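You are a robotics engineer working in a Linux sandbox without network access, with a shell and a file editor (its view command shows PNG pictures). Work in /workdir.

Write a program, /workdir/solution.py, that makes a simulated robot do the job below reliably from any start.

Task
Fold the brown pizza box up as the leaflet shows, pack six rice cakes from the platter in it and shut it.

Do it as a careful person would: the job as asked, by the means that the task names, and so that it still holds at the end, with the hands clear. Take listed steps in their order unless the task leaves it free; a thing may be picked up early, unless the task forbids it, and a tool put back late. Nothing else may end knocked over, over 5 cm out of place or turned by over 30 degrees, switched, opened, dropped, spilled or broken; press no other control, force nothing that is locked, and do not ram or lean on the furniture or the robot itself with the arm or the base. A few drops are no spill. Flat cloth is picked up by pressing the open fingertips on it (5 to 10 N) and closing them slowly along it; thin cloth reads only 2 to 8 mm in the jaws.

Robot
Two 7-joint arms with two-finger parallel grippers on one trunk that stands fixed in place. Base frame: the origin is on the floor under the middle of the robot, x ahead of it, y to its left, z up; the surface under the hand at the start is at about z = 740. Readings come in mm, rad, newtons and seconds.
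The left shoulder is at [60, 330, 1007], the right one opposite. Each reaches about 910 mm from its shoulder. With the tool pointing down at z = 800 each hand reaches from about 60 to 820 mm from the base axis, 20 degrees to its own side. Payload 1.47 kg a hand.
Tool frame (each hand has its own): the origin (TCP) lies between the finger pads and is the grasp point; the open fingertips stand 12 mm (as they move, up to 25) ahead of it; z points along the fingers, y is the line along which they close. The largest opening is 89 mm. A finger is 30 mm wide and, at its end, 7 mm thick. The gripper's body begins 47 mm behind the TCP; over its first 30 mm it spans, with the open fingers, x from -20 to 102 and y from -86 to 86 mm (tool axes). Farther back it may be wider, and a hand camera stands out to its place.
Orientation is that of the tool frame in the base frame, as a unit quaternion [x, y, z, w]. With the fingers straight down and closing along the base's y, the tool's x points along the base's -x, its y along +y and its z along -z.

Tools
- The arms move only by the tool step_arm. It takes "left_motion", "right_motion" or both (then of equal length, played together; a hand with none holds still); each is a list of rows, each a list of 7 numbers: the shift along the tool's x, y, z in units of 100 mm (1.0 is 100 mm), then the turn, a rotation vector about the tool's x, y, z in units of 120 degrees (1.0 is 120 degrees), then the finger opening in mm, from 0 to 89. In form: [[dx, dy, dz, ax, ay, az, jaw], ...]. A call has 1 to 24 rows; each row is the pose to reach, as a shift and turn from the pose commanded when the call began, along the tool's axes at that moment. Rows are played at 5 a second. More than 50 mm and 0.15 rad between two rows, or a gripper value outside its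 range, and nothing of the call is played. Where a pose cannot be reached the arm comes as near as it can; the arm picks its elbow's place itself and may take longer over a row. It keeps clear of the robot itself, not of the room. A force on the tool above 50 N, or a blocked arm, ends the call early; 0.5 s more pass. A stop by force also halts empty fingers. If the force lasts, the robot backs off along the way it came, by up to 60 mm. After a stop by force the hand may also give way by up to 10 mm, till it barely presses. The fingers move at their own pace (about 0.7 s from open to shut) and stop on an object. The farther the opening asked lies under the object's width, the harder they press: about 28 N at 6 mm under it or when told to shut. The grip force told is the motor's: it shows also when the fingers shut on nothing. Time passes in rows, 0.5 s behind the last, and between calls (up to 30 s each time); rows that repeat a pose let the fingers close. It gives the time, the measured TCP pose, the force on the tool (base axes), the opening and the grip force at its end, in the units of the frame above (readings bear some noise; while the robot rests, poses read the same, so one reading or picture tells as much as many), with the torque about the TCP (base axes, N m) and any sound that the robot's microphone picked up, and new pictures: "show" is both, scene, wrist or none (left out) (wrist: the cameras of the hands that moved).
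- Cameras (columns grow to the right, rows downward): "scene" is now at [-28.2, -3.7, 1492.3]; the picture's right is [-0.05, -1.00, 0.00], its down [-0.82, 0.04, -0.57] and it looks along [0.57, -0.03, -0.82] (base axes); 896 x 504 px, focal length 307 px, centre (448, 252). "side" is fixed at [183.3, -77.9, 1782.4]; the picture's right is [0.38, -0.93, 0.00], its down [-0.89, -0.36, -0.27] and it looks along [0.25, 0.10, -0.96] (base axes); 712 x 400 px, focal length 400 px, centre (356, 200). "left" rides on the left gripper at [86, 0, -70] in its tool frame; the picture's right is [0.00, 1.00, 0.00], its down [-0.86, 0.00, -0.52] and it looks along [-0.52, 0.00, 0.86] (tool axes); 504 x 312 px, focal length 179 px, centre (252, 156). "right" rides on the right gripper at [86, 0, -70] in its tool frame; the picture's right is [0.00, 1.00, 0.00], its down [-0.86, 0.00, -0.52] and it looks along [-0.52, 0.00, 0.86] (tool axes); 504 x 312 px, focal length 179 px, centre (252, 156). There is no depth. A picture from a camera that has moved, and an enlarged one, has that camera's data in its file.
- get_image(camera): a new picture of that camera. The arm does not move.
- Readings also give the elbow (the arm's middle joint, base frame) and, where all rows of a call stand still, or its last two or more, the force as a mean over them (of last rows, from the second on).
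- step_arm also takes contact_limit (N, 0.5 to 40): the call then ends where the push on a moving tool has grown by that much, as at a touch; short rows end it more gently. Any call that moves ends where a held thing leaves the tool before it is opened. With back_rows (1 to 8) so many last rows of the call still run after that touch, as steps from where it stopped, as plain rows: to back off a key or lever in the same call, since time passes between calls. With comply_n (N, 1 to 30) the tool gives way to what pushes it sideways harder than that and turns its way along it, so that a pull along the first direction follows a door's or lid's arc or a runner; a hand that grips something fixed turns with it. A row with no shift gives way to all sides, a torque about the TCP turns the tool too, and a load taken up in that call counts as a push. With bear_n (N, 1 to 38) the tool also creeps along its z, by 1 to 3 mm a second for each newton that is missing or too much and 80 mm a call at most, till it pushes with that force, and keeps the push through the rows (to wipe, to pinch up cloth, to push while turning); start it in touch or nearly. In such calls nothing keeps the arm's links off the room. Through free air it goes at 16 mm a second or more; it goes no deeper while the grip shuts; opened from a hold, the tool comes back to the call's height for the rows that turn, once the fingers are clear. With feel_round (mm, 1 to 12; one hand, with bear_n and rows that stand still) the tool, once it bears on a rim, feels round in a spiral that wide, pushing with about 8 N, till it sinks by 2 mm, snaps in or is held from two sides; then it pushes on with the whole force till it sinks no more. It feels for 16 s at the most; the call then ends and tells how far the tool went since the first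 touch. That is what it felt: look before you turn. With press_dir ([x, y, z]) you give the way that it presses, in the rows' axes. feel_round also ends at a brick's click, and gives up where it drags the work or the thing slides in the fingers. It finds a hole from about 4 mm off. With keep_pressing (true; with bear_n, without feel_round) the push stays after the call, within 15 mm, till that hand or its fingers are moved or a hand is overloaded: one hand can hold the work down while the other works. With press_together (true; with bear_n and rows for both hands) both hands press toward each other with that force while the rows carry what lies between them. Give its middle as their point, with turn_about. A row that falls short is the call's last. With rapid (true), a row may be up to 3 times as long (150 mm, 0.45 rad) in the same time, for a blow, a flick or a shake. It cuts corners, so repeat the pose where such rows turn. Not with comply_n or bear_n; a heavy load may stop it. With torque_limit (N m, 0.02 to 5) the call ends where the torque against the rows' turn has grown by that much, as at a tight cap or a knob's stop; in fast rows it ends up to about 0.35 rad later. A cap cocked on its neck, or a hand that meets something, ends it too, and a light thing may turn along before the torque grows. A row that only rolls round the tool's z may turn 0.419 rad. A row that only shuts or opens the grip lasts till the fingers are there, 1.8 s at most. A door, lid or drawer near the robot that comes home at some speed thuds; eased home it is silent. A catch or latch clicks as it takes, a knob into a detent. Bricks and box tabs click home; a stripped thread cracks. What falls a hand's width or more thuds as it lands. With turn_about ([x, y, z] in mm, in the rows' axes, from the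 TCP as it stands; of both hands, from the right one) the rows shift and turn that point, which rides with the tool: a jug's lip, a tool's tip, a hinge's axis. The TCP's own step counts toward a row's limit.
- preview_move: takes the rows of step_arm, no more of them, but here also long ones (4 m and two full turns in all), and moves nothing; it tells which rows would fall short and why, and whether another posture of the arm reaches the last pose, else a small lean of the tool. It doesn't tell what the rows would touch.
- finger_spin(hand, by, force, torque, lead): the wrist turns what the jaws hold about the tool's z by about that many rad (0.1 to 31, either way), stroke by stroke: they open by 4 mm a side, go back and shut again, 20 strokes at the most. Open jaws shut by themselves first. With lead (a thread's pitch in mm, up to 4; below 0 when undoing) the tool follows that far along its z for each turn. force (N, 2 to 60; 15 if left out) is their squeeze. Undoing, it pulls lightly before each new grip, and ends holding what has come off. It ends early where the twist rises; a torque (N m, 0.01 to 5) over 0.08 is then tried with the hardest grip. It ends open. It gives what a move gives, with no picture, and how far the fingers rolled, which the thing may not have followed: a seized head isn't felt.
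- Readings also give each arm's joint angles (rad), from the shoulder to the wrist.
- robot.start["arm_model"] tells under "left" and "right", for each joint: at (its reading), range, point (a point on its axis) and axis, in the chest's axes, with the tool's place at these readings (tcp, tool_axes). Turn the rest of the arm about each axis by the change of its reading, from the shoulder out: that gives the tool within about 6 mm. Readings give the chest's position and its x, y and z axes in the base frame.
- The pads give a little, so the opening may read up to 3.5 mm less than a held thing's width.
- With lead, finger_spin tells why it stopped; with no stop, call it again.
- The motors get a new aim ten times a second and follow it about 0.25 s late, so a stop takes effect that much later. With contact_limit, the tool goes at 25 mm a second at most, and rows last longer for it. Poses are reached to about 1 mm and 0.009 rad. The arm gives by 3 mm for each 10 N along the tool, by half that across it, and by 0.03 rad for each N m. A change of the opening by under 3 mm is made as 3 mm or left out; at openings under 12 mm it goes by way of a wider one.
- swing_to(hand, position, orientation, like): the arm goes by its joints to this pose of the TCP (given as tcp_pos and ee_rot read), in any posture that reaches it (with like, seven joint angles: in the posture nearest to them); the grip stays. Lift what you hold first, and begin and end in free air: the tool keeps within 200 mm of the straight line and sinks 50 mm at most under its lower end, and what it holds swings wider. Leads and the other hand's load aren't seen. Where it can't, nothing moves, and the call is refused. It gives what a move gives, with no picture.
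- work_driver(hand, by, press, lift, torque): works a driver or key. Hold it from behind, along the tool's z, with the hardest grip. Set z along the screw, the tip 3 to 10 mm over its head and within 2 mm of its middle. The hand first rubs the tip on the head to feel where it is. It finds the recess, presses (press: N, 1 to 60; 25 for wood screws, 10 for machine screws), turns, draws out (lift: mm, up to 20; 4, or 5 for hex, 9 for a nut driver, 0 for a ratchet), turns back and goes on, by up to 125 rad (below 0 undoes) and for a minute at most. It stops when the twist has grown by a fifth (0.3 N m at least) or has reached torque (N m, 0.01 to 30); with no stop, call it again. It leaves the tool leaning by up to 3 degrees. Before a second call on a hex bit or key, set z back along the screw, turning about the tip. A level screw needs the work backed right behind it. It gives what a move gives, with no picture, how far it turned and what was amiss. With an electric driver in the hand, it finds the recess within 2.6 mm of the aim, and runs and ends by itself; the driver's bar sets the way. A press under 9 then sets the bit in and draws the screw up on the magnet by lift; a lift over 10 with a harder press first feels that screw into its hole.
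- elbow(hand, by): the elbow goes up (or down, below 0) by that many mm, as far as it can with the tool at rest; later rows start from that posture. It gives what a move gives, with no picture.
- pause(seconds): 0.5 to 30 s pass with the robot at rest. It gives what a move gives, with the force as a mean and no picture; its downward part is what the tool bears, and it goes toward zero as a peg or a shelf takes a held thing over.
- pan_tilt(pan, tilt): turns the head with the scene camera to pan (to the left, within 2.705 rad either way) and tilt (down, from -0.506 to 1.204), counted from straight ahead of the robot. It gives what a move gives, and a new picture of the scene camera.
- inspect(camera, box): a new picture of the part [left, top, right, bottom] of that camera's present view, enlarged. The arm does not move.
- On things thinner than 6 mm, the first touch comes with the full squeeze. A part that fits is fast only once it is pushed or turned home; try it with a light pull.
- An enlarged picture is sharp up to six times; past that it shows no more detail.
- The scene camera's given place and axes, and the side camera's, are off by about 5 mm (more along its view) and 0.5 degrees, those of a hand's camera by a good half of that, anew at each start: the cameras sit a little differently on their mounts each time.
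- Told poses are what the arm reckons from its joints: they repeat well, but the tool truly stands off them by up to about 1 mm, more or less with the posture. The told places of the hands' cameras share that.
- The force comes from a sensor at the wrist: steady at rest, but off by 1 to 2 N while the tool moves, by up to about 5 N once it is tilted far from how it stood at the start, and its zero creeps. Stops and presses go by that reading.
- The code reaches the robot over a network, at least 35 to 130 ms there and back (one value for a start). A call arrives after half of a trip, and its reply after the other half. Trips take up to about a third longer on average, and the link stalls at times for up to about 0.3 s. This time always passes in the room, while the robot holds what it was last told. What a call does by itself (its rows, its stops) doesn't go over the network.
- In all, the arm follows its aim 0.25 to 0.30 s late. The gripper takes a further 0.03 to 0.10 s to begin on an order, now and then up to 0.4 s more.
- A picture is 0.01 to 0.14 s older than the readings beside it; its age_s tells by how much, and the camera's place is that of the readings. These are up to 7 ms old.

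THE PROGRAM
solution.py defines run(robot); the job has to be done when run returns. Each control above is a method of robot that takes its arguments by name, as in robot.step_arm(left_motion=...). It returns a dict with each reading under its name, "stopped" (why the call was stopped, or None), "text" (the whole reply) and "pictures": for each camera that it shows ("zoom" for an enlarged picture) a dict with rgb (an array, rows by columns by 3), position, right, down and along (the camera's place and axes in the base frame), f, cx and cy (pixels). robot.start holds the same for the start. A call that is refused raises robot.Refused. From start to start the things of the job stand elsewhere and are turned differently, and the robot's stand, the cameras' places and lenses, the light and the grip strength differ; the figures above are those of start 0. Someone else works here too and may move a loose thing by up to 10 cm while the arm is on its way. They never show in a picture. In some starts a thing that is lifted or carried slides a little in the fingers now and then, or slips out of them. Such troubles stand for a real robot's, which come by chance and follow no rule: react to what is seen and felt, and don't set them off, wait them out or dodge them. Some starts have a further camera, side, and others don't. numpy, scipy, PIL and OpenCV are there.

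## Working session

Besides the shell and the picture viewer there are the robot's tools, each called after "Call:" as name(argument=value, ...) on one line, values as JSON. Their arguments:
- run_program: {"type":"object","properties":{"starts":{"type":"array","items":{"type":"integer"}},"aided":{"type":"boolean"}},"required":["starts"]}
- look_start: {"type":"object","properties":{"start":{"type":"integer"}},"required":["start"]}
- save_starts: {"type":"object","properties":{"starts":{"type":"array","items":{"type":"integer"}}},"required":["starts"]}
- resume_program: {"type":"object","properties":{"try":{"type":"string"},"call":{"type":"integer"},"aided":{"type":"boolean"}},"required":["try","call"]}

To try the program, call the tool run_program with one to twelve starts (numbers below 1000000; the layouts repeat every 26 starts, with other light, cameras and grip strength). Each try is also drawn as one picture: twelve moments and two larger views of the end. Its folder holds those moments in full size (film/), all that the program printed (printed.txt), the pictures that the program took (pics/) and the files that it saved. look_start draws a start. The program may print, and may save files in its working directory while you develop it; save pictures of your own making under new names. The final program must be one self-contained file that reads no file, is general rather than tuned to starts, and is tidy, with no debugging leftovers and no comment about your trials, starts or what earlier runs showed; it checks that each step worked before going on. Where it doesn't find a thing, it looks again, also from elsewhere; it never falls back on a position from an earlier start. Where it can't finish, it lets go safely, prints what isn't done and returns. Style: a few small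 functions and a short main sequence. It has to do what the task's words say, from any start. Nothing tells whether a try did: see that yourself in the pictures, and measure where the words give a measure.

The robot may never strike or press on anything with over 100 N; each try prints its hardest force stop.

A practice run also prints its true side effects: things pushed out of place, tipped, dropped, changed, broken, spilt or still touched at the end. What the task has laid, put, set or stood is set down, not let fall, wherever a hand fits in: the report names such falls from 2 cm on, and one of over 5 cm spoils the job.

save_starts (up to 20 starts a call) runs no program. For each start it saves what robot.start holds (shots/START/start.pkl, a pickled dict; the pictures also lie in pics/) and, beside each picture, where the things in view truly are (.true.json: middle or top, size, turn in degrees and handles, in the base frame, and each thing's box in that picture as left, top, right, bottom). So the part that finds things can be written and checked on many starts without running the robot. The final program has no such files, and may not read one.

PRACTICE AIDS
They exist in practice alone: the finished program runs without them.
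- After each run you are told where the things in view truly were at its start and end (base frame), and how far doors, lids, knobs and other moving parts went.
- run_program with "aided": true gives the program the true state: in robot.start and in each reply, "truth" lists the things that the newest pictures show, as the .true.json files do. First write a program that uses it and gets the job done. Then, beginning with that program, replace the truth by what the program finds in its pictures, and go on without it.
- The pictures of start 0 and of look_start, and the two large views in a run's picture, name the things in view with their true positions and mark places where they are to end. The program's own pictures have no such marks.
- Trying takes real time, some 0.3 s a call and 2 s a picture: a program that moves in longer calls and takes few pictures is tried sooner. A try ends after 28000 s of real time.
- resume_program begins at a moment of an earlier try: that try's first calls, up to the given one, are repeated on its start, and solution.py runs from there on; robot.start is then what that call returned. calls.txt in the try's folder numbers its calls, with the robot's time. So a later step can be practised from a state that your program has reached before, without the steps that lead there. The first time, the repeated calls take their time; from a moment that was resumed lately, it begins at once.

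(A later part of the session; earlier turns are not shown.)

```bash
cd /workdir/dev; cat p1_model.py p2_see.py
```

```text
"""Folds the pizza box, packs six rice cakes in it and shuts it.

The box is modelled as a tree of hinged panels and fitted to its outline in the pictures. Its
own axes are u (away from the robot), v (towards the lid) and w (up), in mm; angles are in
degrees. One hand holds the card down while the other bends a panel past its angle, so that it
springs back to where it belongs. Every step is checked in new pictures and repeated if need be.
"""
import re
from collections import namedtuple
from contextlib import suppress

import cv2
import numpy as np
from numpy.linalg import norm
from scipy.ndimage import gaussian_filter1d, map_coordinates
from scipy.optimize import least_squares
from scipy.spatial.distance import cdist
from scipy.spatial.transform import Rotation

X, Y, Z = np.eye(3)
HANDS = {"left": 1, "right": -1}
CAMERAS = (*HANDS, "scene")
TABLE = 740.0
CARD = 3.0
CAKE_TOP = TABLE + 31.5
CAKE_PLACES = [(u, v) for u in (-49, 0, 49) for v in (38, -32)]


class Trouble(Exception):
    """Something went otherwise than planned."""


def vec(*values):
    return np.array(values, float)


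def unit(v):
    return v / norm(v, axis=-1, keepdims=True)


def turn(axis, degrees):
    return Rotation.from_rotvec(axis * np.radians(degrees))


def matrix(axis, degrees=1):
    return cv2.Rodrigues(axis * np.radians(degrees))[0]


def span(a, b, step=8):
    return np.linspace(a, b, int(np.ceil(abs(b - a) / step)) + 1)


def ramp(x, low, high, at_low, at_high):
    return np.interp(x, [low, high], [at_low, at_high])


def grid(xs, ys, z):
    return np.stack(np.meshgrid(xs, ys, z, indexing="ij"), -1)[:, :, 0]


# ---------------------------------------------------------------- The box

def mirrored(outline):
    return [(-u, v) for u, v in outline[::-1]]


def symmetric(*half):
    return [*half, *mirrored(half)]


SIDE = [(86.5, -88), (136.5, -88), (136.5, 88), (86.5, 88)]
FRONT_EAR = [(89.5, -147), (124, -147), (134, -127), (134, -88), (89.5, -88)]
BACK_EAR = [(89.5, 88), (134, 88), (134, 124), (124, 144), (89.5, 144)]
WING = [(82, 147.5), (90.5, 149.7), (98.5, 155.5), (107.5, 165.7), (116, 179), (124, 192), (124, 289), (82, 305)]
Panel = namedtuple("Panel", "parent pivot axis outline")
PANELS = {
    "floor": Panel(None, 91.5 * Y, -X, symmetric((86.5, -91.5), (86.5, 91.5))),
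    "near_wall": Panel("floor", -86.5 * X, Y, mirrored(SIDE)),
    "far_wall": Panel("floor", 86.5 * X, -Y, SIDE),
    "near_front_ear": Panel("near_wall", -88 * Y, -X, mirrored(FRONT_EAR)),
    "far_front_ear": Panel("far_wall", -88 * Y, -X, FRONT_EAR),
    "near_back_ear": Panel("near_wall", 88 * Y, X, mirrored(BACK_EAR)),
    "far_back_ear": Panel("far_wall", 88 * Y, X, BACK_EAR),
    "front_wall": Panel("floor", -91.5 * Y, -X, symmetric((87, -141.5), (87, -91.5))),
    "wall_top": Panel("front_wall", -141.5 * Y, -X, symmetric((83, -148.5), (83, -141.5))),
    "inner_wall": Panel("wall_top", -148.5 * Y, -X, symmetric((81, -195.5), (83, -148.5))),
    "back_wall": Panel(None, 91.5 * Y, X, symmetric((86.5, 91.5), (86.5, 141.5))),
    "lid": Panel("back_wall", 141.5 * Y, X, symmetric((82, 141.5), (82, 314))),
    "near_wing": Panel("lid", -82 * X, Y, mirrored(WING)),
    "far_wing": Panel("lid", 82 * X, -Y, WING),
    "flap": Panel("lid", 314 * Y, X, symmetric((77, 314), (65.5, 354))),
}


class Box(dict):
    """x, y and yaw of the floor's middle, and the angle of each panel at its crease."""

    def __missing__(self, name):
        return 0.0

    def but(self, **changes):
        return Box(self, **changes)

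    def frame(self, name=None):
        if name is None:
            return matrix(Z, self["yaw"]), vec(self["x"], self["y"], TABLE + CARD / 2)
        panel = PANELS[name]
        R, t = self.frame(panel.parent)
        bend = matrix(panel.axis, self[name])
        return R @ bend, t + R @ (panel.pivot - bend @ panel.pivot)

    def frames(self):
        return tuple(map(np.array, zip(*map(self.frame, PANELS))))

    def at(self, u, v, w=0, on=None):
        """Where a point of the flat blank is now, if it is carried by the panel `on`."""
        R, t = self.frame(on)
        return R @ vec(u, v, w) + t

    def way(self, u, v, w=0, on=None):
        return self.frame(on)[0] @ vec(u, v, w)

    def tool(self, camera, towards=0, lean=0):
        return tool(camera + self["yaw"], towards + self["yaw"], lean)

    def holds(self, cake):
        return np.abs((cake[:2] - self.at(0, 0)[:2]) @ self.frame()[0][:2, :2]).max() < 80

    def front_locked(self):
        return self["front_wall"] > 80


# ---------------------------------------------------------------- Seeing

class View:
    """A picture with its camera."""

    def __init__(self, camera, picture):
        self.camera, self.f, self.centre = camera, picture["f"], vec(picture["cx"], picture["cy"]) - 0.5
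        self.told = vec(*picture["position"]), vec(picture["right"], picture["down"], picture["along"])
        self.rgb = np.moveaxis(cv2.GaussianBlur(picture["rgb"].astype(np.float32), (0, 0), 0.6) + 8, 2, 0)
        red, green, blue = self.rgb
        self.tint, self.light = np.log(red / blue), np.log(red + green + blue + 20)
        self.red = np.clip(np.log(red / green), 0, 0.6)

    def mount(self, error):
        """Corrects the camera's told place by a shift and a turn in its own axes."""
        self.eye = self.told[0] + error[:3] @ self.told[1]
        self.axes = matrix(error[3:]) @ self.told[1]
        return self

    def tune(self, card):
        """Works out how brown each pixel is, from the tint that this camera gives to the card."""
        self.warmth = self.rgb[0] - self.rgb[2] * np.exp(card - 0.34)
        self.brown = np.clip((self.tint - card + 0.25) / 0.16, 0, 1) * np.clip(self.warmth / 8 - 0.5, 0, 1)
        return self

    def depth(self, points):
        return np.maximum((points - self.eye) @ self.axes[2], 1)

    def pixel(self, points):
        return self.centre + self.f * ((points - self.eye) @ self.axes[:2].T) / self.depth(points)[..., None]

    def shows(self, points):
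        """Whether points are in the picture and not behind the camera's own hand."""
        pixels = self.pixel(points)
        right, down = np.moveaxis(pixels - self.centre, -1, 0) / self.f
        hand = (self.camera in HANDS) & (down > np.interp(np.abs(right), [0.08, 0.13, 0.4, 0.8], [0.07, 0.27, 0.55, 0.65]))
        return (self.depth(points) > 40) & (np.abs(pixels - self.centre) < self.centre - 4).all(-1) & ~hand

    def read(self, layer, pixels):
        return map_coordinates(layer, np.moveaxis(pixels[..., ::-1], -1, 0), order=1, mode="nearest")

    def contrast(self, layer, inside, outside):
        """By how much a layer is higher at the first points than at the second, up to a limit."""
        rise = self.read(layer, self.pixel(inside)) - self.read(layer, self.pixel(outside))
        return np.clip(rise, -0.25, 0.25) * self.shows(outside)

    def across(self, points, along):
        """The direction across lines in the picture, and the step in space for one pixel that way."""
        side = unit(np.cross(points - self.eye, along))
        way = unit(side @ self.axes[:2].T)
        return way, side / (way * (self.pixel(points + side) - self.pixel(points))).sum(-1, keepdims=True)


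class Marks(namedtuple("Marks", "panel place along")):
    """Places on the rims of panels, with the rim's direction there."""

    def only(self, chosen):
        return Marks(*(column[chosen] for column in self))

    def placed(self, frames):
        R, t = frames[0][self.panel], frames[1][self.panel]
        return np.einsum("nij,nj->ni", R, self.place) + t, np.einsum("nij,nj->ni", R, self.along)

    def shown(self, frames, view):
        return self.only(view.shows(self.placed(frames)[0]))


def rim_marks():
    rows = []
    for index, panel in enumerate(PANELS.values()):
        corners = np.array(panel.outline)
        for a, b in zip(corners, np.roll(corners, -1, 0)):
            count = round(norm(b - a) / 6)
            places = [a + (b - a) * (k + 0.5) / count for k in range(count)]
            rows += [(index, (*place, w), (*unit(b - a), 0)) for place in places for w in (-CARD / 2, CARD / 2)]
    return Marks(*map(np.array, zip(*rows)))


RIM = rim_marks()
MOUNT_SLACK = np.outer([1, 1, 2], [2, 2, 3, 0.3, 0.3, 0.3])
Match = namedtuple("Match", "marks way target noise tried")


def first_hit(frames, eye, points):
    """How far along the rays from the eye (0) through the points (1) they meet card."""
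    nearest = np.full(len(points), np.inf)
    for panel, R, t in zip(PANELS.values(), *frames):
        corners = np.array(panel.outline)
        outward = unit(np.roll(corners, -1, 0) - corners) @ [[0, -1, 0], [1, 0, 0]]
        normals = np.vstack([outward, Z, -Z]) @ R.T
        room = np.r_[(outward[:, :2] * corners).sum(1), CARD / 2, CARD / 2] + normals @ (t - eye)
        rate = (points - eye) @ normals.T + 1e-9
        enter = np.where(rate < 0, room / rate, 0).max(1)
        leave = np.where(rate > 0, room / rate, np.inf).min(1)
        nearest = np.where(enter < leave, np.minimum(nearest, enter), nearest)
    return nearest


def on_outline(frames, view, marks):
    """The marks that lie on the box's outline in a view, all running the same way round it."""
    points, along = marks.placed(frames)
    step = view.across(points, along)[1]
    card = np.isfinite([first_hit(frames, view.eye, points + k * step) for k in (-5, -2, -0.1, 0.1, 2, 5)])
    forward, backward = card[:3].all(0) & ~card[3:].any(0), card[3:].all(0) & ~card[:3].any(0)
    return Marks(marks.panel, marks.place, marks.along * np.where(backward, -1, 1)[:, None]).only(forward | backward)


def match_outline(frames, view, reach):
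    """For each mark on the outline, the place across it, within `reach` mm, where brown ends in the picture."""
    marks = on_outline(frames, view, RIM.shown(frames, view))
    points, along = marks.placed(frames)
    way, step = view.across(points, along)
    size, offsets = norm(step, axis=1), span(-24, 24, 0.5)
    line = view.pixel(points)[:, None] + way[:, None] * offsets[:, None]
    brown = gaussian_filter1d(view.read(view.brown, line), 1.5)
    fall = -gaussian_filter1d(view.read(view.warmth, line), 1.5, order=1)
    ends = (np.roll(brown, 6, 1) > 0.6) & (np.roll(brown, -6, 1) < 0.4)
    score = np.where(ends & (np.abs(offsets) < np.minimum(20, 1.5 + reach / size)[:, None]), fall, 0)
    rows, best = np.arange(len(score)), score.argmax(1)
    before, peak, after = (fall[rows, best + k] for k in (-1, 0, 1))
    found = (score[rows, best] > 0.3) & (peak > before) & (peak > after)
    target = (line[rows, best] * way).sum(1) + (after - before) / (4 * (2 * peak - before - after) + 1e-9)
    return Match(marks.only(found), way[found], target[found], (0.5 + 0.6 / size)[found], len(found))


def fit(guess, views, mounts=None):
    """Fits the box, and the cameras' mounts if given, to its outline. Also tells how much of that agrees in each view."""
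    slack = dict(x=8, y=8, yaw=3, **{name: 4 for name in PANELS if abs(guess[name]) > 3})

    def unpack(values):
        if mounts:
            mounts.update(zip(CAMERAS, values[len(slack):].reshape(MOUNT_SLACK.shape) * MOUNT_SLACK))
            for view in views:
                view.mount(mounts[view.camera])
        return guess.but(**{name: guess[name] + value * slack[name] for name, value in zip(slack, values)})

    def misses(values):
        frames = unpack(values).frames()
        return [((view.pixel(match.marks.placed(frames)[0]) * match.way).sum(1) - match.target) / match.noise
                for view, match in zip(views, matches)]

    values = np.zeros(len(slack) + MOUNT_SLACK.size * bool(mounts))
    for reach in (14, 7, 3, 2):
        matches = [match_outline(unpack(values).frames(), view, reach) for view in views]
        values = least_squares(lambda v: np.concatenate([*misses(v), 3 * v]), values, loss="cauchy", f_scale=reach / 3, max_nfev=8).x
    return unpack(values), [(np.abs(miss) < 1.5).sum() / max(60, match.tried) for miss, match in zip(misses(values), matches)]


def search(guess, views, reach):
    """The place within `reach` mm of a guess at which the box's outline best parts brown from other colours."""
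    shifts = grid(span(-reach, reach, 12), span(-reach, reach, 12), 0).reshape(-1, 1, 3)

    def best_shift(box):
        frames, score = box.frames(), 0
        for view in views:
            points, along = on_outline(frames, view, RIM).only(np.s_[::4]).placed(frames)
            step = 10 * unit(view.across(points, along)[1])
            score += view.contrast(view.tint, points - step + shifts, points + step + shifts).sum(1)
        x, y, _ = shifts[score.argmax(), 0]
        return score.max(), box.but(x=box["x"] + x, y=box["y"] + y)
    return max((best_shift(guess.but(yaw=guess["yaw"] + by)) for by in span(-30, 30, 5)), key=lambda found: found[0])[1]


def edge_support(box, view):
    """How much of the rim in sight lies on edges in the picture, less a share of the rest. No edge counts twice."""
    frames = box.frames()
    points, along = RIM.shown(frames, view).placed(frames)
    sight = first_hit(frames, view.eye, points) > 0.995
    pixels, way = view.pixel(points[sight]), view.across(points[sight], along[sight])[0]
    line = pixels[:, None] + way[:, None] * span(-2.5, 2.5, 1)[:, None]
    rises = [np.abs(values[:, 2:] - values[:, :-2]).max(1) for values in (view.read(view.light, line), view.read(view.tint, line))]
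    on_edge = np.minimum(np.hypot(*rises) / 0.15, 1) * view.read(view.brown, line).max(1)
    return ((on_edge - 0.4) / np.exp(-cdist(pixels, pixels, "sqeuclidean") / 18).sum(1)).sum()


def fold_reached(box, views, before, after):
    """The box at that stage of a fold, between two sets of angles, which the edges in the pictures support best."""
    first = next(iter(after))
    rates = {name: (after[name] - before[name]) / max(10, after[first] - before[first]) for name in after} | {first: 1}
    stages = [box.but(**{name: after[name] + rates[name] * by for name in after})
              for by in np.arange(6, min(0, before[first]) - after[first] - 4, -3)]
    return max(stages, key=lambda stage: sum(edge_support(stage, view) for view in views))


def card_tint(box, view):
    points = box.at(0, 0) + grid(span(-75, 75, 15), span(-180, 300, 15), 0) @ box.frame()[0].T
    return np.percentile(view.read(view.tint, view.pixel(points)) * view.shows(points), 75)


def table_edge(box, views):
    """The x of the table's near edge, where its pale top ends."""
    points = grid(span(160, box["x"] - 60, 1), box["y"] + span(-350, 450, 10), TABLE)
    score = sum(view.contrast(view.light, points + k * X, points - k * X).sum(1) for view in views for k in (1.5, 3, 6))
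    return points[score.argmax(), 0, 0]


def cakes_in(view, middle):
    """x, y and yaw of the cakes around a place: each has a round red sticker on a white top."""
    points = grid(middle[0] + span(-260, 260, 1), middle[1] + span(-260, 260, 1), CAKE_TOP)
    pixels, radius = view.pixel(points), np.hypot(*np.mgrid[-27:28, -27:28])

    def ring(layer, inner, outer):
        band = (radius >= inner) & (radius < outer)
        return cv2.filter2D(view.read(layer, pixels), -1, band / band.sum())
    sticker = ring(view.red, 0, 11) - ring(view.red, 12, 17)
    white = (ring(view.brown, 14, 18) < 0.35) & (ring(view.light, 14, 18) > np.percentile(view.light, 90) - 0.55)
    peaks = (sticker > 0.12) & (sticker == cv2.dilate(sticker, np.ones((31, 31)))) & white
    by_x, by_y = np.gradient(cv2.GaussianBlur(view.read(view.light, pixels), (0, 0), 1.5))
    sides = np.minimum(np.hypot(by_x, by_y), 0.03) * np.exp(4j * np.arctan2(by_y, by_x))
    return [vec(*points[i, j, :2], np.angle(sides[i - 27:i + 28, j - 27:j + 28][radius > 16].sum(), deg=True) / 4)
            for i, j in np.argwhere(peaks[27:-27, 27:-27]) + 27]


def apart(a, b):
    return norm(a[:2] - b[:2])


def find_cakes(views, middle):
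    cakes = []
    for cake in (cake for view in views for cake in cakes_in(view, middle)):
        if all(apart(cake, other) > 28 for other in cakes):
            cakes.append(cake)
    return cakes
```

```bash
cd /workdir/dev; cat p3_rig.py
```

```text
# ---------------------------------------------------------------- Moving the hands

Pose = namedtuple("Pose", "p R jaw")


def tool(camera, towards=0, lean=0):
    """Fingers down, the camera on the side `camera`, the hand leaning `towards` by `lean`."""
    return turn(matrix(Z, towards) @ Y, lean) * turn(Z, camera - 180) * turn(Y, 180)


def tip_at(point, R, jaw=0, x=0, y=0):
    """The pose that brings the spot (x, y) in the plane of the fingertips to a point."""
    length = np.interp(jaw, [0, 15, 30, 45, 60, 75, 89], [24.2, 24.9, 24.8, 23.4, 20.7, 17, 12.1])
    return Pose(point - R.apply([x, y, length]), R, jaw)


def touch(point, R, direction=-Z):
    """The pose in which the closed fingertips, coming along `direction`, just touch a point."""
    x, y, _ = np.tanh(8 * R.inv().apply(direction))
    return tip_at(point, R, 0, 15 * x, 7 * y)


def shifted(pose, by):
    return pose._replace(p=pose.p + by)


def opened(pose, jaw):
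    return pose._replace(jaw=jaw)


def drawn_back(pose, by):
    return shifted(pose, -by * pose.R.apply(Z))


def raised_to(pose, height):
    return shifted(pose, Z * max(0, TABLE + height - pose.p[2]))


def off_table(pose):
    lowest = min(pose.R.apply([x, y, 24.2])[2] for x in (-15, 15) for y in (-7, 7))
    return raised_to(pose, 1.2 - lowest)


def from_shoulder(hand, point):
    return point - vec(60, 330 * HANDS[hand], 1007)


def within_reach(hand, pose):
    """Leans the hand about its fingertips, as far as its wrist is too near to the shoulder."""
    along = pose.R.apply(Z)
    arm = from_shoulder(hand, pose.p - 247 * along)
    lean = turn(unit(np.cross(Z, arm)), np.degrees(max(0, 245 - norm(arm)) / 260))
    return Pose(pose.p + 24 * (along - lean.apply(along)), lean * pose.R, pose.jaw)


def filled_in(way, step):
    """A pose for each row along a way."""
    path = []
    for a, b in zip(way, way[1:]):
        spin = (a.R.inv() * b.R).as_rotvec()
        shares = np.linspace(0, 1, 2 + int(max(norm(b.p - a.p) / step, norm(spin) / 0.145) - 1e-6))[1:]
        path += [Pose(a.p + (b.p - a.p) * share, a.R * Rotation.from_rotvec(spin * share), b.jaw) for share in shares]
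    return path


def row(start, pose):
    back = start.R.inv()
    return [*back.apply(pose.p - start.p) / 100, *(back * pose.R).as_rotvec() / np.radians(120), float(pose.jaw)]


class Rig:
    """The robot, the poses last asked of its hands, and what it has found out about its cameras and the table."""

    def __init__(self, robot):
        self.robot, self.last = robot, robot.start
        self.aim = {hand: self.pose(hand) for hand in HANDS}
        self.holding, self.clicks = set(), 0
        self.tints, self.mounts = dict.fromkeys(CAMERAS, 0.5), dict.fromkeys(CAMERAS, np.zeros(6))
        self.edge, self.platter, self.packed = None, [], []

    def pose(self, hand):
        jaw = np.clip(self.last[hand + "_gripper_width"], 0, 89)
        return Pose(vec(*self.last[hand + "_tcp_pos"]), Rotation.from_quat(self.last[hand + "_ee_rot"]), jaw)

    def force(self, hand):
        return vec(*self.last[hand + "_wrist_force"])

    def grip(self, hand):
        return self.last[hand + "_grip_force"]

    def views(self, *cameras):
        pictures = {camera: self.robot.get_image(camera=camera)["pictures"][camera] for camera in cameras}
        return [View(camera, pictures[camera]).mount(self.mounts[camera]).tune(self.tints[camera]) for camera in cameras]

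    def wait(self, seconds):
        self.last = self.robot.pause(seconds=seconds)

    def go(self, hand, *way, step=45, **limit):
        """Leads a hand through poses, by `step` mm a row at most. False tells that a contact_limit stopped it."""
        self.holding.discard(hand)
        return self.follow({hand: [within_reach(hand, pose) for pose in way]}, step, limit)

    def both(self, left, right, step=45, **limit):
        self.holding.clear()
        return self.follow({hand: [within_reach(hand, pose) for pose in way] for hand, way in zip(HANDS, (left, right))}, step, limit)

    def follow(self, ways, step, limit):
        paths = {hand: filled_in([self.aim[hand], *way], step) for hand, way in ways.items()}
        played = min(24, max(map(len, paths.values())))
        parts = {hand: (path + path[-1:] * played)[:played] for hand, path in paths.items()}
        rows = {hand + "_motion": [row(self.aim[hand], pose) for pose in part] for hand, part in parts.items()}
        self.last = self.robot.step_arm(**rows, **limit)
        self.clicks += "click" in self.last["text"]
        self.aim.update({hand: part[-1] for hand, part in parts.items()})
        wanted, stopped = dict(self.aim), self.last["stopped"]
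        for hand in HANDS:
            if stopped or (hand in paths and norm(self.pose(hand).p - wanted[hand].p) > 4 + 0.8 * norm(self.force(hand))):
                self.aim[hand] = opened(self.pose(hand), wanted[hand].jaw)
        if not stopped:
            rest = {hand: path[played:] for hand, path in paths.items() if path[played:]}
        elif "left the tool" in stopped:
            played = int(re.search(r"row (\d+)", stopped)[1])
            rest = {hand: paths.get(hand, [])[played:] or [wanted[hand]] for hand in HANDS}
        elif limit:
            return False
        else:
            raise Trouble(stopped)
        return not rest or self.follow(rest, step, limit)

    def swing(self, hand, pose):
        """Goes to a pose in the posture with the elbow up."""
        x, y, _ = from_shoulder(hand, pose.p)
        bearing = np.arctan2(y, x)
        camera = turn(Z, -np.degrees(bearing)).apply(pose.R.apply(X))
        like = vec(-HANDS[hand] * bearing, 0, 0, 1.7, 0, 1.4, np.arctan2(camera[1], camera[0]))
        self.last = self.robot.swing_to(hand=hand, position=pose.p.tolist(), orientation=pose.R.as_quat().tolist(), like=like.tolist())
        self.aim[hand] = opened(pose, self.aim[hand].jaw)


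def look(rig, box, **angles):
    """Updates the box from new pictures. The angles named are those just aimed at; they are measured."""
    views = rig.views(*(camera for camera in CAMERAS if camera not in rig.holding))
    guess = box.but(**angles)
    for reach in (0, 110):
        found, shares = fit(search(guess, views, reach) if reach else guess, views)
        if angles:
            guess = fold_reached(found, views, box, angles)
            found, shares = fit(guess, views)
        if max(shares) > 0.4:
            box.update({name: found[name] for name in ("x", "y", "yaw", *angles)})
            return
    raise Trouble("the box is not to be seen")


def hover(rig, box, hand):
    """Takes a hand up to where its camera overlooks the box, and unwinds the arm if need be."""
    side = HANDS[hand]
    v, lean = (340, 22) if hand == "left" and box.front_locked() else (130 * side, 8)
    rig.go(hand, raised_to(rig.aim[hand], 110), Pose(box.at(15, v, 220), box.tool(0, 90 * side, lean), 0))
    shoulder = np.abs(rig.last[hand + "_joint angles"][:2])
    if shoulder[0] > (2.5 if hand == "left" else 1.6) or shoulder[1] > 1.15:
        with suppress(rig.robot.Refused):
            rig.swing(hand, rig.aim[hand])


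def come_down(rig, hand, pose, height=85):
    """Goes across at a clear height and then down to a pose."""
    rig.go(hand, raised_to(rig.aim[hand], height), raised_to(pose, height), pose)


def bear(rig, hand, point, R, newtons):
    """Presses on a point from just above it, and stays so."""
    free = rig.force(hand)
    give = 0.45 * Z + 0.13 * unit(from_shoulder(hand, point) * [1, 1, 0])
    rig.go(hand, touch(point, R), touch(point - newtons * give, R), step=7)
    missing = newtons - (rig.force(hand) - free)[2]
    if missing > 4:
        rig.go(hand, shifted(rig.aim[hand], -Z * min(10, missing / 1.8)), step=6)
    rig.holding.add(hand)


def press(rig, hand, point, R, newtons):
    come_down(rig, hand, touch(point + 8 * Z, R), 90)
    bear(rig, hand, point, R, newtons)


def release(rig, box):
    for hand in list(rig.holding):
        hover(rig, box, hand)


def hold(rig, box, hand, v, newtons=22):
    """Sees to it that this hand, leaning out of the other's way, presses the floor of the box down."""
    if hand not in rig.holding:
        release(rig, box)
        press(rig, hand, box.at(0, v, CARD / 2), box.tool(0, 90 * HANDS[hand], 37), newtons)
        look(rig, box)


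def behind(box, name, u, v, R, depth, facing=0, inward=None):
    """The closed fingers at a panel's outer face, reaching `depth` past the spot (u, v) of its edge."""
    normal, along = box.way(0, 0, 1, name), R.apply(Z)
    if inward is not None and along @ normal >= 0:
        along = box.way(*inward, on=name)
    else:
        along = unit(along - max(0, along @ normal) * normal)
    return touch(box.at(u, v, -CARD / 2, name) + depth * along, R, unit(normal + facing))


def hook(rig, hand, pose, gap):
    """Slips the fingers under an edge that juts out, a small gap away from the pose in which they touch it."""
    come_down(rig, hand, drawn_back(shifted(pose, gap), 55), 95)
    rig.go(hand, shifted(pose, gap), step=25)


def overbend(rig, box, hand, pose, first, top, seconds):
    """Pushes a panel from one angle to another, dwells there and lets it spring back gently."""
    rig.go(hand, *map(pose, span(first, top, 10)), step=20)
    rig.wait(seconds)
    back = [pose(angle) for angle in span(top, top / 2 - 15, 18)]
    rig.go(hand, *back, drawn_back(back[-1], 50))
    hover(rig, box, hand)
```

```bash
cd /workdir/dev; cat p4_steps.py
```

```text
# ---------------------------------------------------------------- Finding and placing the box

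def survey(rig, box):
    """Finds the blank, the table's edge and the cakes, and how the cameras sit and take the card's colour."""
    from_afar = rig.views(*CAMERAS)
    box.update(search(Box(x=550, y=50), from_afar, 280))
    for hand, side in HANDS.items():
        above = vec(min(box["x"], 600), box["y"] + 30 + 150 * side, TABLE + 190)
        rig.swing(hand, Pose(above, tool(0, 180 - 40 * side, 28), 89))
    close = rig.views(*CAMERAS)
    rig.tints = {view.camera: card_tint(box, view) for view in close}
    views = [view.tune(rig.tints[view.camera]) for view in close + from_afar]
    found, shares = fit(box, views, rig.mounts)
    box.update(found)
    rig.edge, rig.platter = table_edge(box, views), find_cakes(views, box.at(0, -320))
    return min(shares[:2]) > 0.55 and len(rig.platter) >= 4


def pull_blank(rig, box, goal):
    """The open fingers draw the blank along by its far edge, which also squares it."""
    def spot(b, gap, height):
        return tip_at(b.at(135.3 + gap, 68, height - CARD / 2), b.tool(1, 180, 30), 89, -15)
    hover(rig, goal, "right")
    rig.go("left", spot(box, 15, 70), spot(box, 15, 25))
    rig.go("left", spot(box, 15, -1), step=13)
    rig.go("left", spot(goal, 0, -1), spot(goal, 8, 0), spot(goal, 8, 40), step=20)
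    hover(rig, goal, "left")


def slide_tray(rig, box, goal):
    """Pinches the near wall, or the front wall once that is locked, and slides the tray by it."""
    hand, spot, camera = ("right", (0, -88), 0) if box.front_locked() else ("left", (-87, 20), 90)

    def grip(b, jaw, height=15):
        return tip_at(b.at(*spot, height), b.tool(camera), jaw)
    release(rig, box)
    come_down(rig, hand, grip(box, 36))
    rig.go(hand, opened(grip(box, 36), 0), grip(box, 0), grip(goal, 0), grip(goal, 0), step=16)
    rig.go(hand, opened(grip(goal, 0), 26), grip(goal, 26, 75))
    hover(rig, goal, hand)


def bring(rig, box, shove, **place):
    """Moves the box to a place unless it is there, and makes sure of it."""
    def there():
        return all(abs(box[name] - value) < (2.5 if name == "yaw" else 7) for name, value in place.items())
    if not there():
        shove(rig, box, box.but(**place))
        box.update(place)
        look(rig, box)
    if not there():
        raise Trouble("the box did not come along")


def bring_to_edge(rig, box):
    """Flat card can't be taken off the table, so the blank's near side has to jut over the edge."""
    bring(rig, box, pull_blank, x=min(box["x"], rig.edge + 48), yaw=0)
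    return True


# ---------------------------------------------------------------- Walls and ears

def start_far_wall(rig, box):
    """Holds the far wall down and tilts the rest, which leaves a gap for a finger under that wall."""
    def lifted(angle):
        R = box.tool(0, 180, 35)
        edge = box.at(86.5, -20) + turn(box.way(0, 1), angle).apply(box.way(-223, 0, -CARD / 2))
        return tip_at(edge + 15 * R.apply(Z), R, 0, 15)

    def holder(angle):
        return touch(box.at(116, 20, np.interp(angle, [0, 21, 33], [14.5, 2.5, -6.5])), box.tool(0, 90, 15))
    press(rig, "left", box.at(116, 20, CARD / 2), box.tool(0, 90, 15), 20)
    hook(rig, "right", lifted(0), box.way(-5, 0))
    rig.go("right", *map(lifted, span(0, 44, 5)), step=25)
    rig.both(right=[*map(lifted, span(44, 0, 5)), shifted(lifted(0), box.way(-5, 0))], left=map(holder, span(44, 0, 5)), step=25)
    hover(rig, box, "left")
    rig.go("right", drawn_back(rig.aim["right"], 55))
    hover(rig, box, "right")


def fold_near_wall(rig, box):
    def pose(angle):
        R = box.tool(0, 180, ramp(angle, 55, 90, 35, 0))
        return behind(box.but(near_wall=angle), "near_wall", -136.5, -20, R, ramp(angle, 90, 130, 13, 10))
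    hold(rig, box, "left", 30, 24)
    hook(rig, "right", pose(0), box.way(-5, 0))
    overbend(rig, box, "right", pose, 0, 155, 7)


def fold_far_wall(rig, box):
    def pose(angle):
        R = box.tool(0, 0, ramp(angle, 78, 90, 12, 0))
        return off_table(behind(box.but(far_wall=angle), "far_wall", 136.5, 25, R, ramp(angle, 90, 130, 13, 10)))
    hold(rig, box, "right", -35, 24)
    come_down(rig, "left", shifted(pose(17), box.way(15, 0, 60)), 105)
    rig.go("left", *(shifted(pose(17), box.way(15, 0, height)) for height in (14, 6, 2, 0)), step=25)
    overbend(rig, box, "left", pose, 17, 159, 7)


def fold_ear(rig, box, side, end):
    """Sweeps an ear in and pinches it flat on its wall. `side` is 1 for the far wall, `end` is 1 for the back."""
    def spot(inward, beyond, jaw=0, height=7):
        return tip_at(box.at(side * (86.5 - inward), end * (88 + beyond), height), box.tool(90 * end), jaw)
    hand, holder = ("left", "right") if end > 0 else ("right", "left")
    if box["x"] < 403:
        bring(rig, box, slide_tray, x=414, yaw=0)
    hold(rig, box, holder, -40 * end)
    come_down(rig, hand, spot(-36, 48, 0, 19))
    sweep = [spot(-36, 48), spot(-10, 53), spot(15, 44), spot(27, 28), opened(spot(27, 28), 24)]
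    straddle = [spot(19, 23, 24), opened(spot(19, 23, 24), 50), spot(9, 17, 50), spot(10, 3, 50)]
    pinch = [spot(13, -2, 40), spot(13, -8, 33), spot(8, -18, 23), *[spot(3, -24, 10)] * 4]
    rig.go(hand, *sweep, *straddle, *pinch, step=26)
    rig.go(hand, opened(pinch[-1], 43), spot(16, -16, 43), spot(16, -16, 43, 62), step=26)


def raise_front_wall(rig, box):
    def pose(angle):
        return behind(box.but(front_wall=angle), "inner_wall", -82, -178, box.tool(0, 180, 35), 17, box.way(0, 0.3))
    hover(rig, box, "right")
    bring(rig, box, slide_tray, x=rig.edge + 45, yaw=0)
    hold(rig, box, "left", 45)
    hook(rig, "right", pose(0), box.way(-6, 0, -3))
    rig.go("right", *map(pose, span(0, 92)), step=25)
    rig.go("right", *map(pose, span(92, 36, 14)), shifted(pose(36), box.way(-15, -15)))
    hover(rig, box, "right")


def crease_wall_top(rig, box):
    """Takes the inner wall between the fingers, as in a fork, and turns it about the front wall's upper crease."""
    def fork(angle, jaw=7):
        bent = box.but(front_wall=box["front_wall"] - angle / 9, wall_top=angle)
        R = Rotation.from_matrix(bent.frame("wall_top")[0]) * turn(X, -90)
        return Pose(bent.at(0, -165.7 - min(1.5, angle / 20 - 3), on="wall_top"), R, jaw)
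    hold(rig, box, "left", 45)
    first = box["wall_top"]
    come_down(rig, "right", drawn_back(fork(first, 30), 70), 135)
    rig.go("right", fork(first, 30), step=25)
    rig.go("right", fork(first), *map(fork, span(first, 100)), *[fork(100)] * 3)
    rig.go("right", *map(fork, span(100, 50)), fork(50, 24), drawn_back(fork(50, 24), 70))


def on_inner_wall(box, R, u, reach, *angles):
    """The fingertips on the inner wall, `reach` from its crease, at these angles of the front's three creases."""
    bent = box.but(**dict(zip(("front_wall", "wall_top", "inner_wall"), (*angles, 0))))
    return touch(bent.at(u, -148.5 - reach, -CARD / 2, "inner_wall"), R, bent.way(0, 0, 1, "inner_wall"))


def roll_inner_wall(rig, box):
    """The right hand lays the inner wall over, and backs the front wall while the left tucks it down and home."""
    outer, inner = box.tool(0, -90, 40), box.tool(0, 90, 40)

    def backing(gap, height=30):
        return touch(box.at(-12, -93 - gap, height), outer, box.way(0, 1))
    hold(rig, box, "left", 45)
    angles = [(wall, 45) for wall in span(24, 80)] + [(86, 55), (90, 65), (90, 78), (90, 90), (90, 104)]
    laying = [on_inner_wall(box, outer, 24, 12, *pair) for pair in angles]
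    tucking = [on_inner_wall(box, inner, -12, ramp(angle, 20, 60, 25, 37), 90, 92, angle) for angle in span(20, 72)]
    come_down(rig, "right", laying[0], 115)
    rig.go("right", *laying, step=14)
    rig.go("left", shifted(rig.aim["left"], 15 * Z), shifted(rig.aim["left"], 80 * Z), shifted(tucking[0], 40 * Z), step=25)
    rig.go("left", tucking[0], step=10)
    rig.go("right", shifted(rig.aim["right"], 20 * Z), backing(25, 70), backing(25), backing(0), step=20)
    rig.both(left=tucking, right=[backing(-2)], step=8)
    push_tabs_home(rig, box, backing)
    rig.both(left=[touch(box.at(-12, -68, 22), inner, box.way(0, -1))], right=[backing(15)], step=5)
    rig.both(left=[shifted(rig.aim["left"], box.way(0, 50, 80))], right=[backing(20, 90)])
    for hand in HANDS:
        hover(rig, box, hand)


def push_tabs_home(rig, box, backing):
    """Squeezes the inner wall against the front wall, lifting a little, then draws it down till the tabs drop in."""
    def squeeze(pushes, rises):
        rig.both(left=[shifted(start, box.way(0, -push, rise)) for push, rise in zip(pushes, rises)],
                 right=[backing(-2 - push / 2, 30 - 0.4 * rise) for push, rise in zip(pushes, rises)])
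    start, depth = rig.aim["left"], 0
    for deeper in (22, 27, 31):
        if norm(rig.force("left")) < 27:
            pushes, depth = span(depth, deeper, 1.9)[1:], deeper
            squeeze(pushes, np.interp(pushes, [0, 12, 31], [0, 8, 15]))
    squeeze(depth - span(1, 6, 1), span(9, -6, 3))


def seat_tabs(rig, box):
    """Presses on the wall's top if the tabs have not been heard to click."""
    if not rig.clicks:
        press(rig, "right", box.at(0, -87, 51.5), box.tool(0), 24)
        release(rig, box)
        look(rig, box)
    return True


# ---------------------------------------------------------------- The lid

def flap_corner(rig, box):
    """A place on the flap's edge that is clear of the table."""
    return min(-58, rig.edge - box.at(0, 350)[0] - 21)


def raise_lid(rig, box):
    def pose(angle):
        u = ramp(angle, 20, 60, flap_corner(rig, box), -20)
        return behind(box.but(back_wall=angle, lid=min(angle, 9)), "flap", u, 354, box.tool(0, 90, 35), 17, inward=(0, -1))
    bring(rig, box, slide_tray, x=rig.edge + 42, y=max(-30, *(cake[1] + 162 for cake in rig.platter)), yaw=2)
    hold(rig, box, "right", 20)
    hook(rig, "left", pose(0), box.way(0, 9, -3))
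    rig.go("left", *map(pose, span(0, 88, 7)), step=30)
    rig.go("left", *map(pose, span(88, 22, 11)), shifted(pose(22), box.way(0, 40, -10)))
    hover(rig, box, "left")


def start_far_wing(rig, box):
    """While the lid stands off the table, the fingers fork its far wing and bend it up."""
    def fork(angle, jaw=7):
        bent = box.but(far_wing=angle)
        return tip_at(bent.at(105, 274, on="far_wing"), Rotation.from_matrix(bent.frame("far_wing")[0]) * turn(X, 90), jaw)
    hold(rig, box, "right", 20)
    first = box["far_wing"]
    rig.go("left", drawn_back(shifted(fork(first, 34), 30 * Z), 100), drawn_back(fork(first, 34), 50))
    rig.go("left", fork(first, 34), step=25)
    rig.go("left", opened(fork(first, 34), 7), *map(fork, span(first, 88)))
    rig.go("left", fork(44), opened(fork(44), 26), drawn_back(opened(fork(44), 26), 60))
    hover(rig, box, "left")


def on_lid(box, angle, v=228):
    return touch(box.but(back_wall=angle, lid=0).at(0, v, CARD / 2, "lid"), box.tool(0, -90, 33))


def hold_lid(rig, box):
    """Sees to it that the right hand presses the lid flat on the table, which tilts the tray up."""
    if not box["floor"]:
        rest = box["back_wall"]
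        rig.go("right", raised_to(rig.aim["right"], 125), shifted(on_lid(box, rest), box.way(0, -25, 30)))
        box.update(back_wall=0, floor=23)
        rig.go("right", *(on_lid(box, angle) for angle in span(rest + 5, 3, 6)), step=20)
        bear(rig, "right", box.at(0, 228, CARD / 2), box.tool(0, -90, 33), 24)
        look(rig, box)


def let_lid_up(rig, box):
    if box["floor"]:
        box.update(back_wall=23, floor=0)
        rig.go("right", *(on_lid(box, angle, 240) for angle in span(0, 48)), step=25)
        hover(rig, box, "right")
        look(rig, box)


def wing_pose(box, name, angle):
    side = -PANELS[name].axis[1]
    facing = box.way(-0.3 * side * (angle < 90), 0)
    return behind(box.but(**{name: angle}), name, 116 * side, 292, box.tool(0, 90, 40), 16, facing, (-0.5 * side, -0.8))


def fold_far_wing(rig, box):
    def pose(angle):
        return off_table(wing_pose(box, "far_wing", angle))
    hold_lid(rig, box)
    rig.go("left", *(shifted(pose(35), box.way(22, 5, height)) for height in (70, 14, 6, 0)), step=30)
    overbend(rig, box, "left", pose, 35, 175, 1)


def fold_near_wing(rig, box):
    def pose(angle):
        return wing_pose(box, "near_wing", angle)
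    hold_lid(rig, box)
    hook(rig, "left", pose(0), box.way(0, 9, -3))
    overbend(rig, box, "left", pose, 0, 175, 1)


def fold_flap(rig, box):
    def pose(angle):
        u, depth = ramp(angle, 45, 85, flap_corner(rig, box), 0), ramp(angle, 20, 120, 17, 12)
        return behind(box.but(flap=angle), "flap", u, 354, box.tool(0, 90, 35), depth, inward=(0, -1))
    hold_lid(rig, box)
    hook(rig, "left", pose(0), box.way(0, 9, -3))
    overbend(rig, box, "left", pose, 0, 112, 0.5)


# ---------------------------------------------------------------- Packing

def look_for_cakes(rig, box):
    """All the cakes in sight from above the platter. If none is left to pack, it looks from elsewhere too."""
    middle = vec(*np.mean(rig.platter, 0)[:2], TABLE + 170)
    for shift in (-25 * X, -70 * X - 60 * Y):
        rig.go("right", Pose(middle + shift, tool(0), 0))
        cakes = find_cakes(rig.views("right", "scene"), middle + 60 * Y)
        if not all(map(box.holds, cakes)):
            break
    return cakes


def finger_room(cake, yaw, cakes):
    """Whether fingers that close across `yaw` get down beside a cake."""
    offsets = [np.abs((other - cake)[:2] @ matrix(Z, yaw)[:2, :2]) for other in cakes if other is not cake]
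    return not any(along < 38 and across < 61 for along, across in offsets)


def reach_cake(rig, cake, turned):
    """Goes over a cake, following it if it has been moved, and sinks the open fingers round it."""
    for _ in range(5):
        rig.go("right", tip_at(vec(*cake[:2], TABLE + 66), tool(cake[2] + turned), 58))
        seen = min(find_cakes(rig.views("right"), cake), key=lambda other: apart(other, cake), default=None)
        if seen is None or apart(seen, cake) > 110:
            return False
        cake, moved = seen, apart(seen, cake)
        if moved < 5:
            around = opened(tip_at(vec(*cake[:2], TABLE + 13.5), tool(cake[2] + turned), 41), 58)
            rig.go("right", shifted(around, 24 * Z))
            return rig.go("right", around, step=12, contact_limit=4)
    return False


def grip_gently(rig):
    """Closes a little farther each time, until the fingers bear on the cake with a few newtons."""
    for jaw in (41, 39.5, 38, 36.5):
        rig.go("right", opened(rig.aim["right"], 48), *[opened(rig.aim["right"], jaw)] * 2)
        if rig.grip("right") > 2:
            return True
    return False


def set_down(rig, pose):
    """Lowers the cake that is held to a pose and lets go of it, unless something is in the way."""
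    rig.go("right", shifted(pose, 64 * Z), shifted(pose, 36 * Z), step=35)
    rig.go("right", pose, step=12, contact_limit=4)
    down = rig.pose("right").p[2] < pose.p[2] + 14
    if down:
        rig.go("right", opened(rig.aim["right"], pose.jaw + 11))
    rig.go("right", opened(shifted(pose, 64 * Z), rig.aim["right"].jaw))
    return down


def pack_cake(rig, box, cake, turned, place):
    if not (reach_cake(rig, cake, turned) and grip_gently(rig)):
        rig.go("right", opened(rig.aim["right"], 58), opened(raised_to(rig.aim["right"], 105), 58))
        return False
    source = rig.aim["right"]
    target = tip_at(box.at(*place, 11.5), box.tool(0), source.jaw)
    rig.go("right", shifted(source, 64 * Z), shifted(target, 64 * Z), step=35)
    if rig.grip("right") < 1:
        return False
    if set_down(rig, target):
        return True
    set_down(rig, source)
    return False


def pack(rig, box):
    let_lid_up(rig, box)
    bring(rig, box, slide_tray, x=rig.edge + 100, yaw=0)
    for _ in range(9):
        cakes = sorted(look_for_cakes(rig, box), key=lambda cake: cake[0] - 0.3 * cake[1])
        loose = [cake for cake in cakes if not box.holds(cake)]
        free = [place for place in CAKE_PLACES if place not in rig.packed and all(apart(box.at(*place), cake) > 30 for cake in cakes)]
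        if not loose or not free:
            break
        ways = [(cake, turned) for turned in (0, 90) for cake in loose if finger_room(cake, cake[2] + turned, cakes)]
        if pack_cake(rig, box, *(ways or [(loose[0], 0)])[0], free[0]):
            rig.packed.append(free[0])
    hover(rig, box, "right")
    look(rig, box)
    seen = sum(map(box.holds, find_cakes(rig.views("right", "scene"), box.at(0, 0))))
    return seen >= 6 or (len(rig.packed) == 6 and not loose)


# ---------------------------------------------------------------- Shutting

def swing_lid_over(rig, box):
    """Pushes the lid over by its end, while the right hand keeps the tray from sliding."""
    def pose(angle):
        lid, R = max(box["lid"] + 6, angle - 90), box.tool(0, 90, ramp(angle, 90, 180, 35, 25))
        return behind(box.but(back_wall=angle - lid, lid=lid), "lid", 0, 314, R, ramp(angle, 16, 66, 17, 24), inward=(0, -1))
    first = max(16, box["back_wall"] + box["lid"] - 2)
    if first < 110:
        press(rig, "right", box.at(0, -88, 51.5), box.tool(0, -90, 38), 18)
    hook(rig, "left", pose(first), box.way(0, 9, -3))
    rig.go("left", *map(pose, span(first, max(first, 120), 6)), step=30)
    rig.go("right", shifted(rig.aim["right"], box.way(0, -40, 25)), at_flap(box, -160, 80), at_flap(box, -135, 86))
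    rig.go("left", *map(pose, span(max(first, 120), 156, 6)), step=14)


def at_flap(box, v, height=55):
    return tip_at(box.at(0, v, height), box.tool(-90, -90, 12), 0, -15)


def tuck_flap(rig, box):
    """The left hand lowers the lid while the right steers the flap in behind the front wall."""
    def pose(angle, v=216.5):
        bent = box.but(back_wall=90, lid=angle)
        return touch(bent.at(0, v, -CARD / 2, "lid"), box.tool(0, 90, 32), bent.way(0, 0, 1, "lid"))
    rig.go("left", pose(66, 290), pose(66), pose(71), step=12)
    rig.go("right", at_flap(box, -110, 84), at_flap(box, -100, 70), at_flap(box, -90, 60), at_flap(box, -75), step=7)
    guiding = [at_flap(box, v) for v in (-75, -75, -76, -78, -82, -86, -90, -94)]
    if not rig.both(left=map(pose, span(73, 87, 2)), right=guiding, contact_limit=20):
        rig.go("left", pose(66), step=6)
        hover(rig, box, "right")
        raise Trouble("the flap did not go in")
    rig.go("right", at_flap(box, -100, 85), step=15)


def shut(rig, box):
    if box["lid"] < 78:
        swing_lid_over(rig, box)
        tuck_flap(rig, box)
    flat = tip_at(box.at(0, -79, 51.5), box.tool(-90))
    rig.go("right", shifted(flat, 32 * Z), step=25)
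    rig.both(right=[flat, shifted(flat, -6 * Z)], left=[shifted(rig.aim["left"], box.way(0, 15, 30))], step=6)
    rig.wait(2)
    rig.go("right", shifted(flat, 30 * Z), step=10)
    for hand in HANDS:
        hover(rig, box, hand)
    rig.wait(3)


# ---------------------------------------------------------------- The job

def let_go(rig, box):
    """Sets down a cake that is held and takes both hands clear, the one that holds the box last."""
    for hand in sorted(HANDS, key=lambda hand: hand in rig.holding):
        with suppress(Trouble, rig.robot.Refused):
            if 33 < rig.pose(hand).jaw < 47 and rig.grip(hand) > 1:
                rig.go(hand, shifted(rig.aim[hand], Z * (TABLE + 36 - rig.aim[hand].p[2])), step=12, contact_limit=4)
            if hand == "right" and box["floor"]:
                let_lid_up(rig, box)
            loose = opened(rig.aim[hand], min(89, rig.pose(hand).jaw + 12) if rig.aim[hand].jaw or rig.pose(hand).jaw > 1.5 else 0)
            rig.go(hand, loose, drawn_back(loose, 50), step=25)
            hover(rig, box, hand)


def fold(action, *arguments, least, **angles):
    """A step that folds, and then sees whether the first panel named has come to `least` degrees."""
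    def step(rig, box):
        try:
            action(rig, box, *arguments)
        except Trouble:
            let_go(rig, box)
        look(rig, box, **angles)
        return box[next(iter(angles))] >= least
    return step


STEPS = {
    "find the box and the cakes": survey,
    "bring the blank to the table's edge": bring_to_edge,
    "start the far side wall": fold(start_far_wall, least=7, far_wall=13),
    "fold the near side wall": fold(fold_near_wall, least=76, near_wall=86, near_front_ear=-13, near_back_ear=-13),
    "fold the far side wall": fold(fold_far_wall, least=76, far_wall=86, far_front_ear=-13, far_back_ear=-13),
    "fold the far back ear": fold(fold_ear, 1, 1, least=80, far_back_ear=91),
    "fold the near back ear": fold(fold_ear, -1, 1, least=80, near_back_ear=92),
    "fold the far front ear": fold(fold_ear, 1, -1, least=80, far_front_ear=91),
    "fold the near front ear": fold(fold_ear, -1, -1, least=80, near_front_ear=92),
    "raise the front wall": fold(raise_front_wall, least=35, front_wall=44),
    "crease the front wall's top": fold(crease_wall_top, least=36, wall_top=47, front_wall=36),
    "roll the inner wall in": fold(roll_inner_wall, least=82, front_wall=90, wall_top=82, inner_wall=97),
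    "seat its tabs": seat_tabs,
    "raise the back wall and the lid": fold(raise_lid, least=20, back_wall=28),
    "start the far wing": fold(start_far_wing, least=28, far_wing=43),
    "fold the far wing": fold(fold_far_wing, least=80, far_wing=94),
    "fold the near wing": fold(fold_near_wing, least=80, near_wing=94),
    "fold the flap": fold(fold_flap, least=35, flap=54),
    "pack six rice cakes": pack,
    "shut the lid": fold(shut, least=87, lid=92, back_wall=88),
}


def attempt(rig, box, step):
    for _ in range(3):
        try:
            if step(rig, box):
                return True
        except (Trouble, rig.robot.Refused):
            let_go(rig, box)
            with suppress(Trouble):
                look(rig, box)
    return False


def run(robot):
    rig, box = Rig(robot), Box()
    todo = list(STEPS)
    while todo and attempt(rig, box, STEPS[todo[0]]):
        todo.pop(0)
    if todo:
        let_go(rig, box)
        print("Not done:", "; ".join(todo))
```

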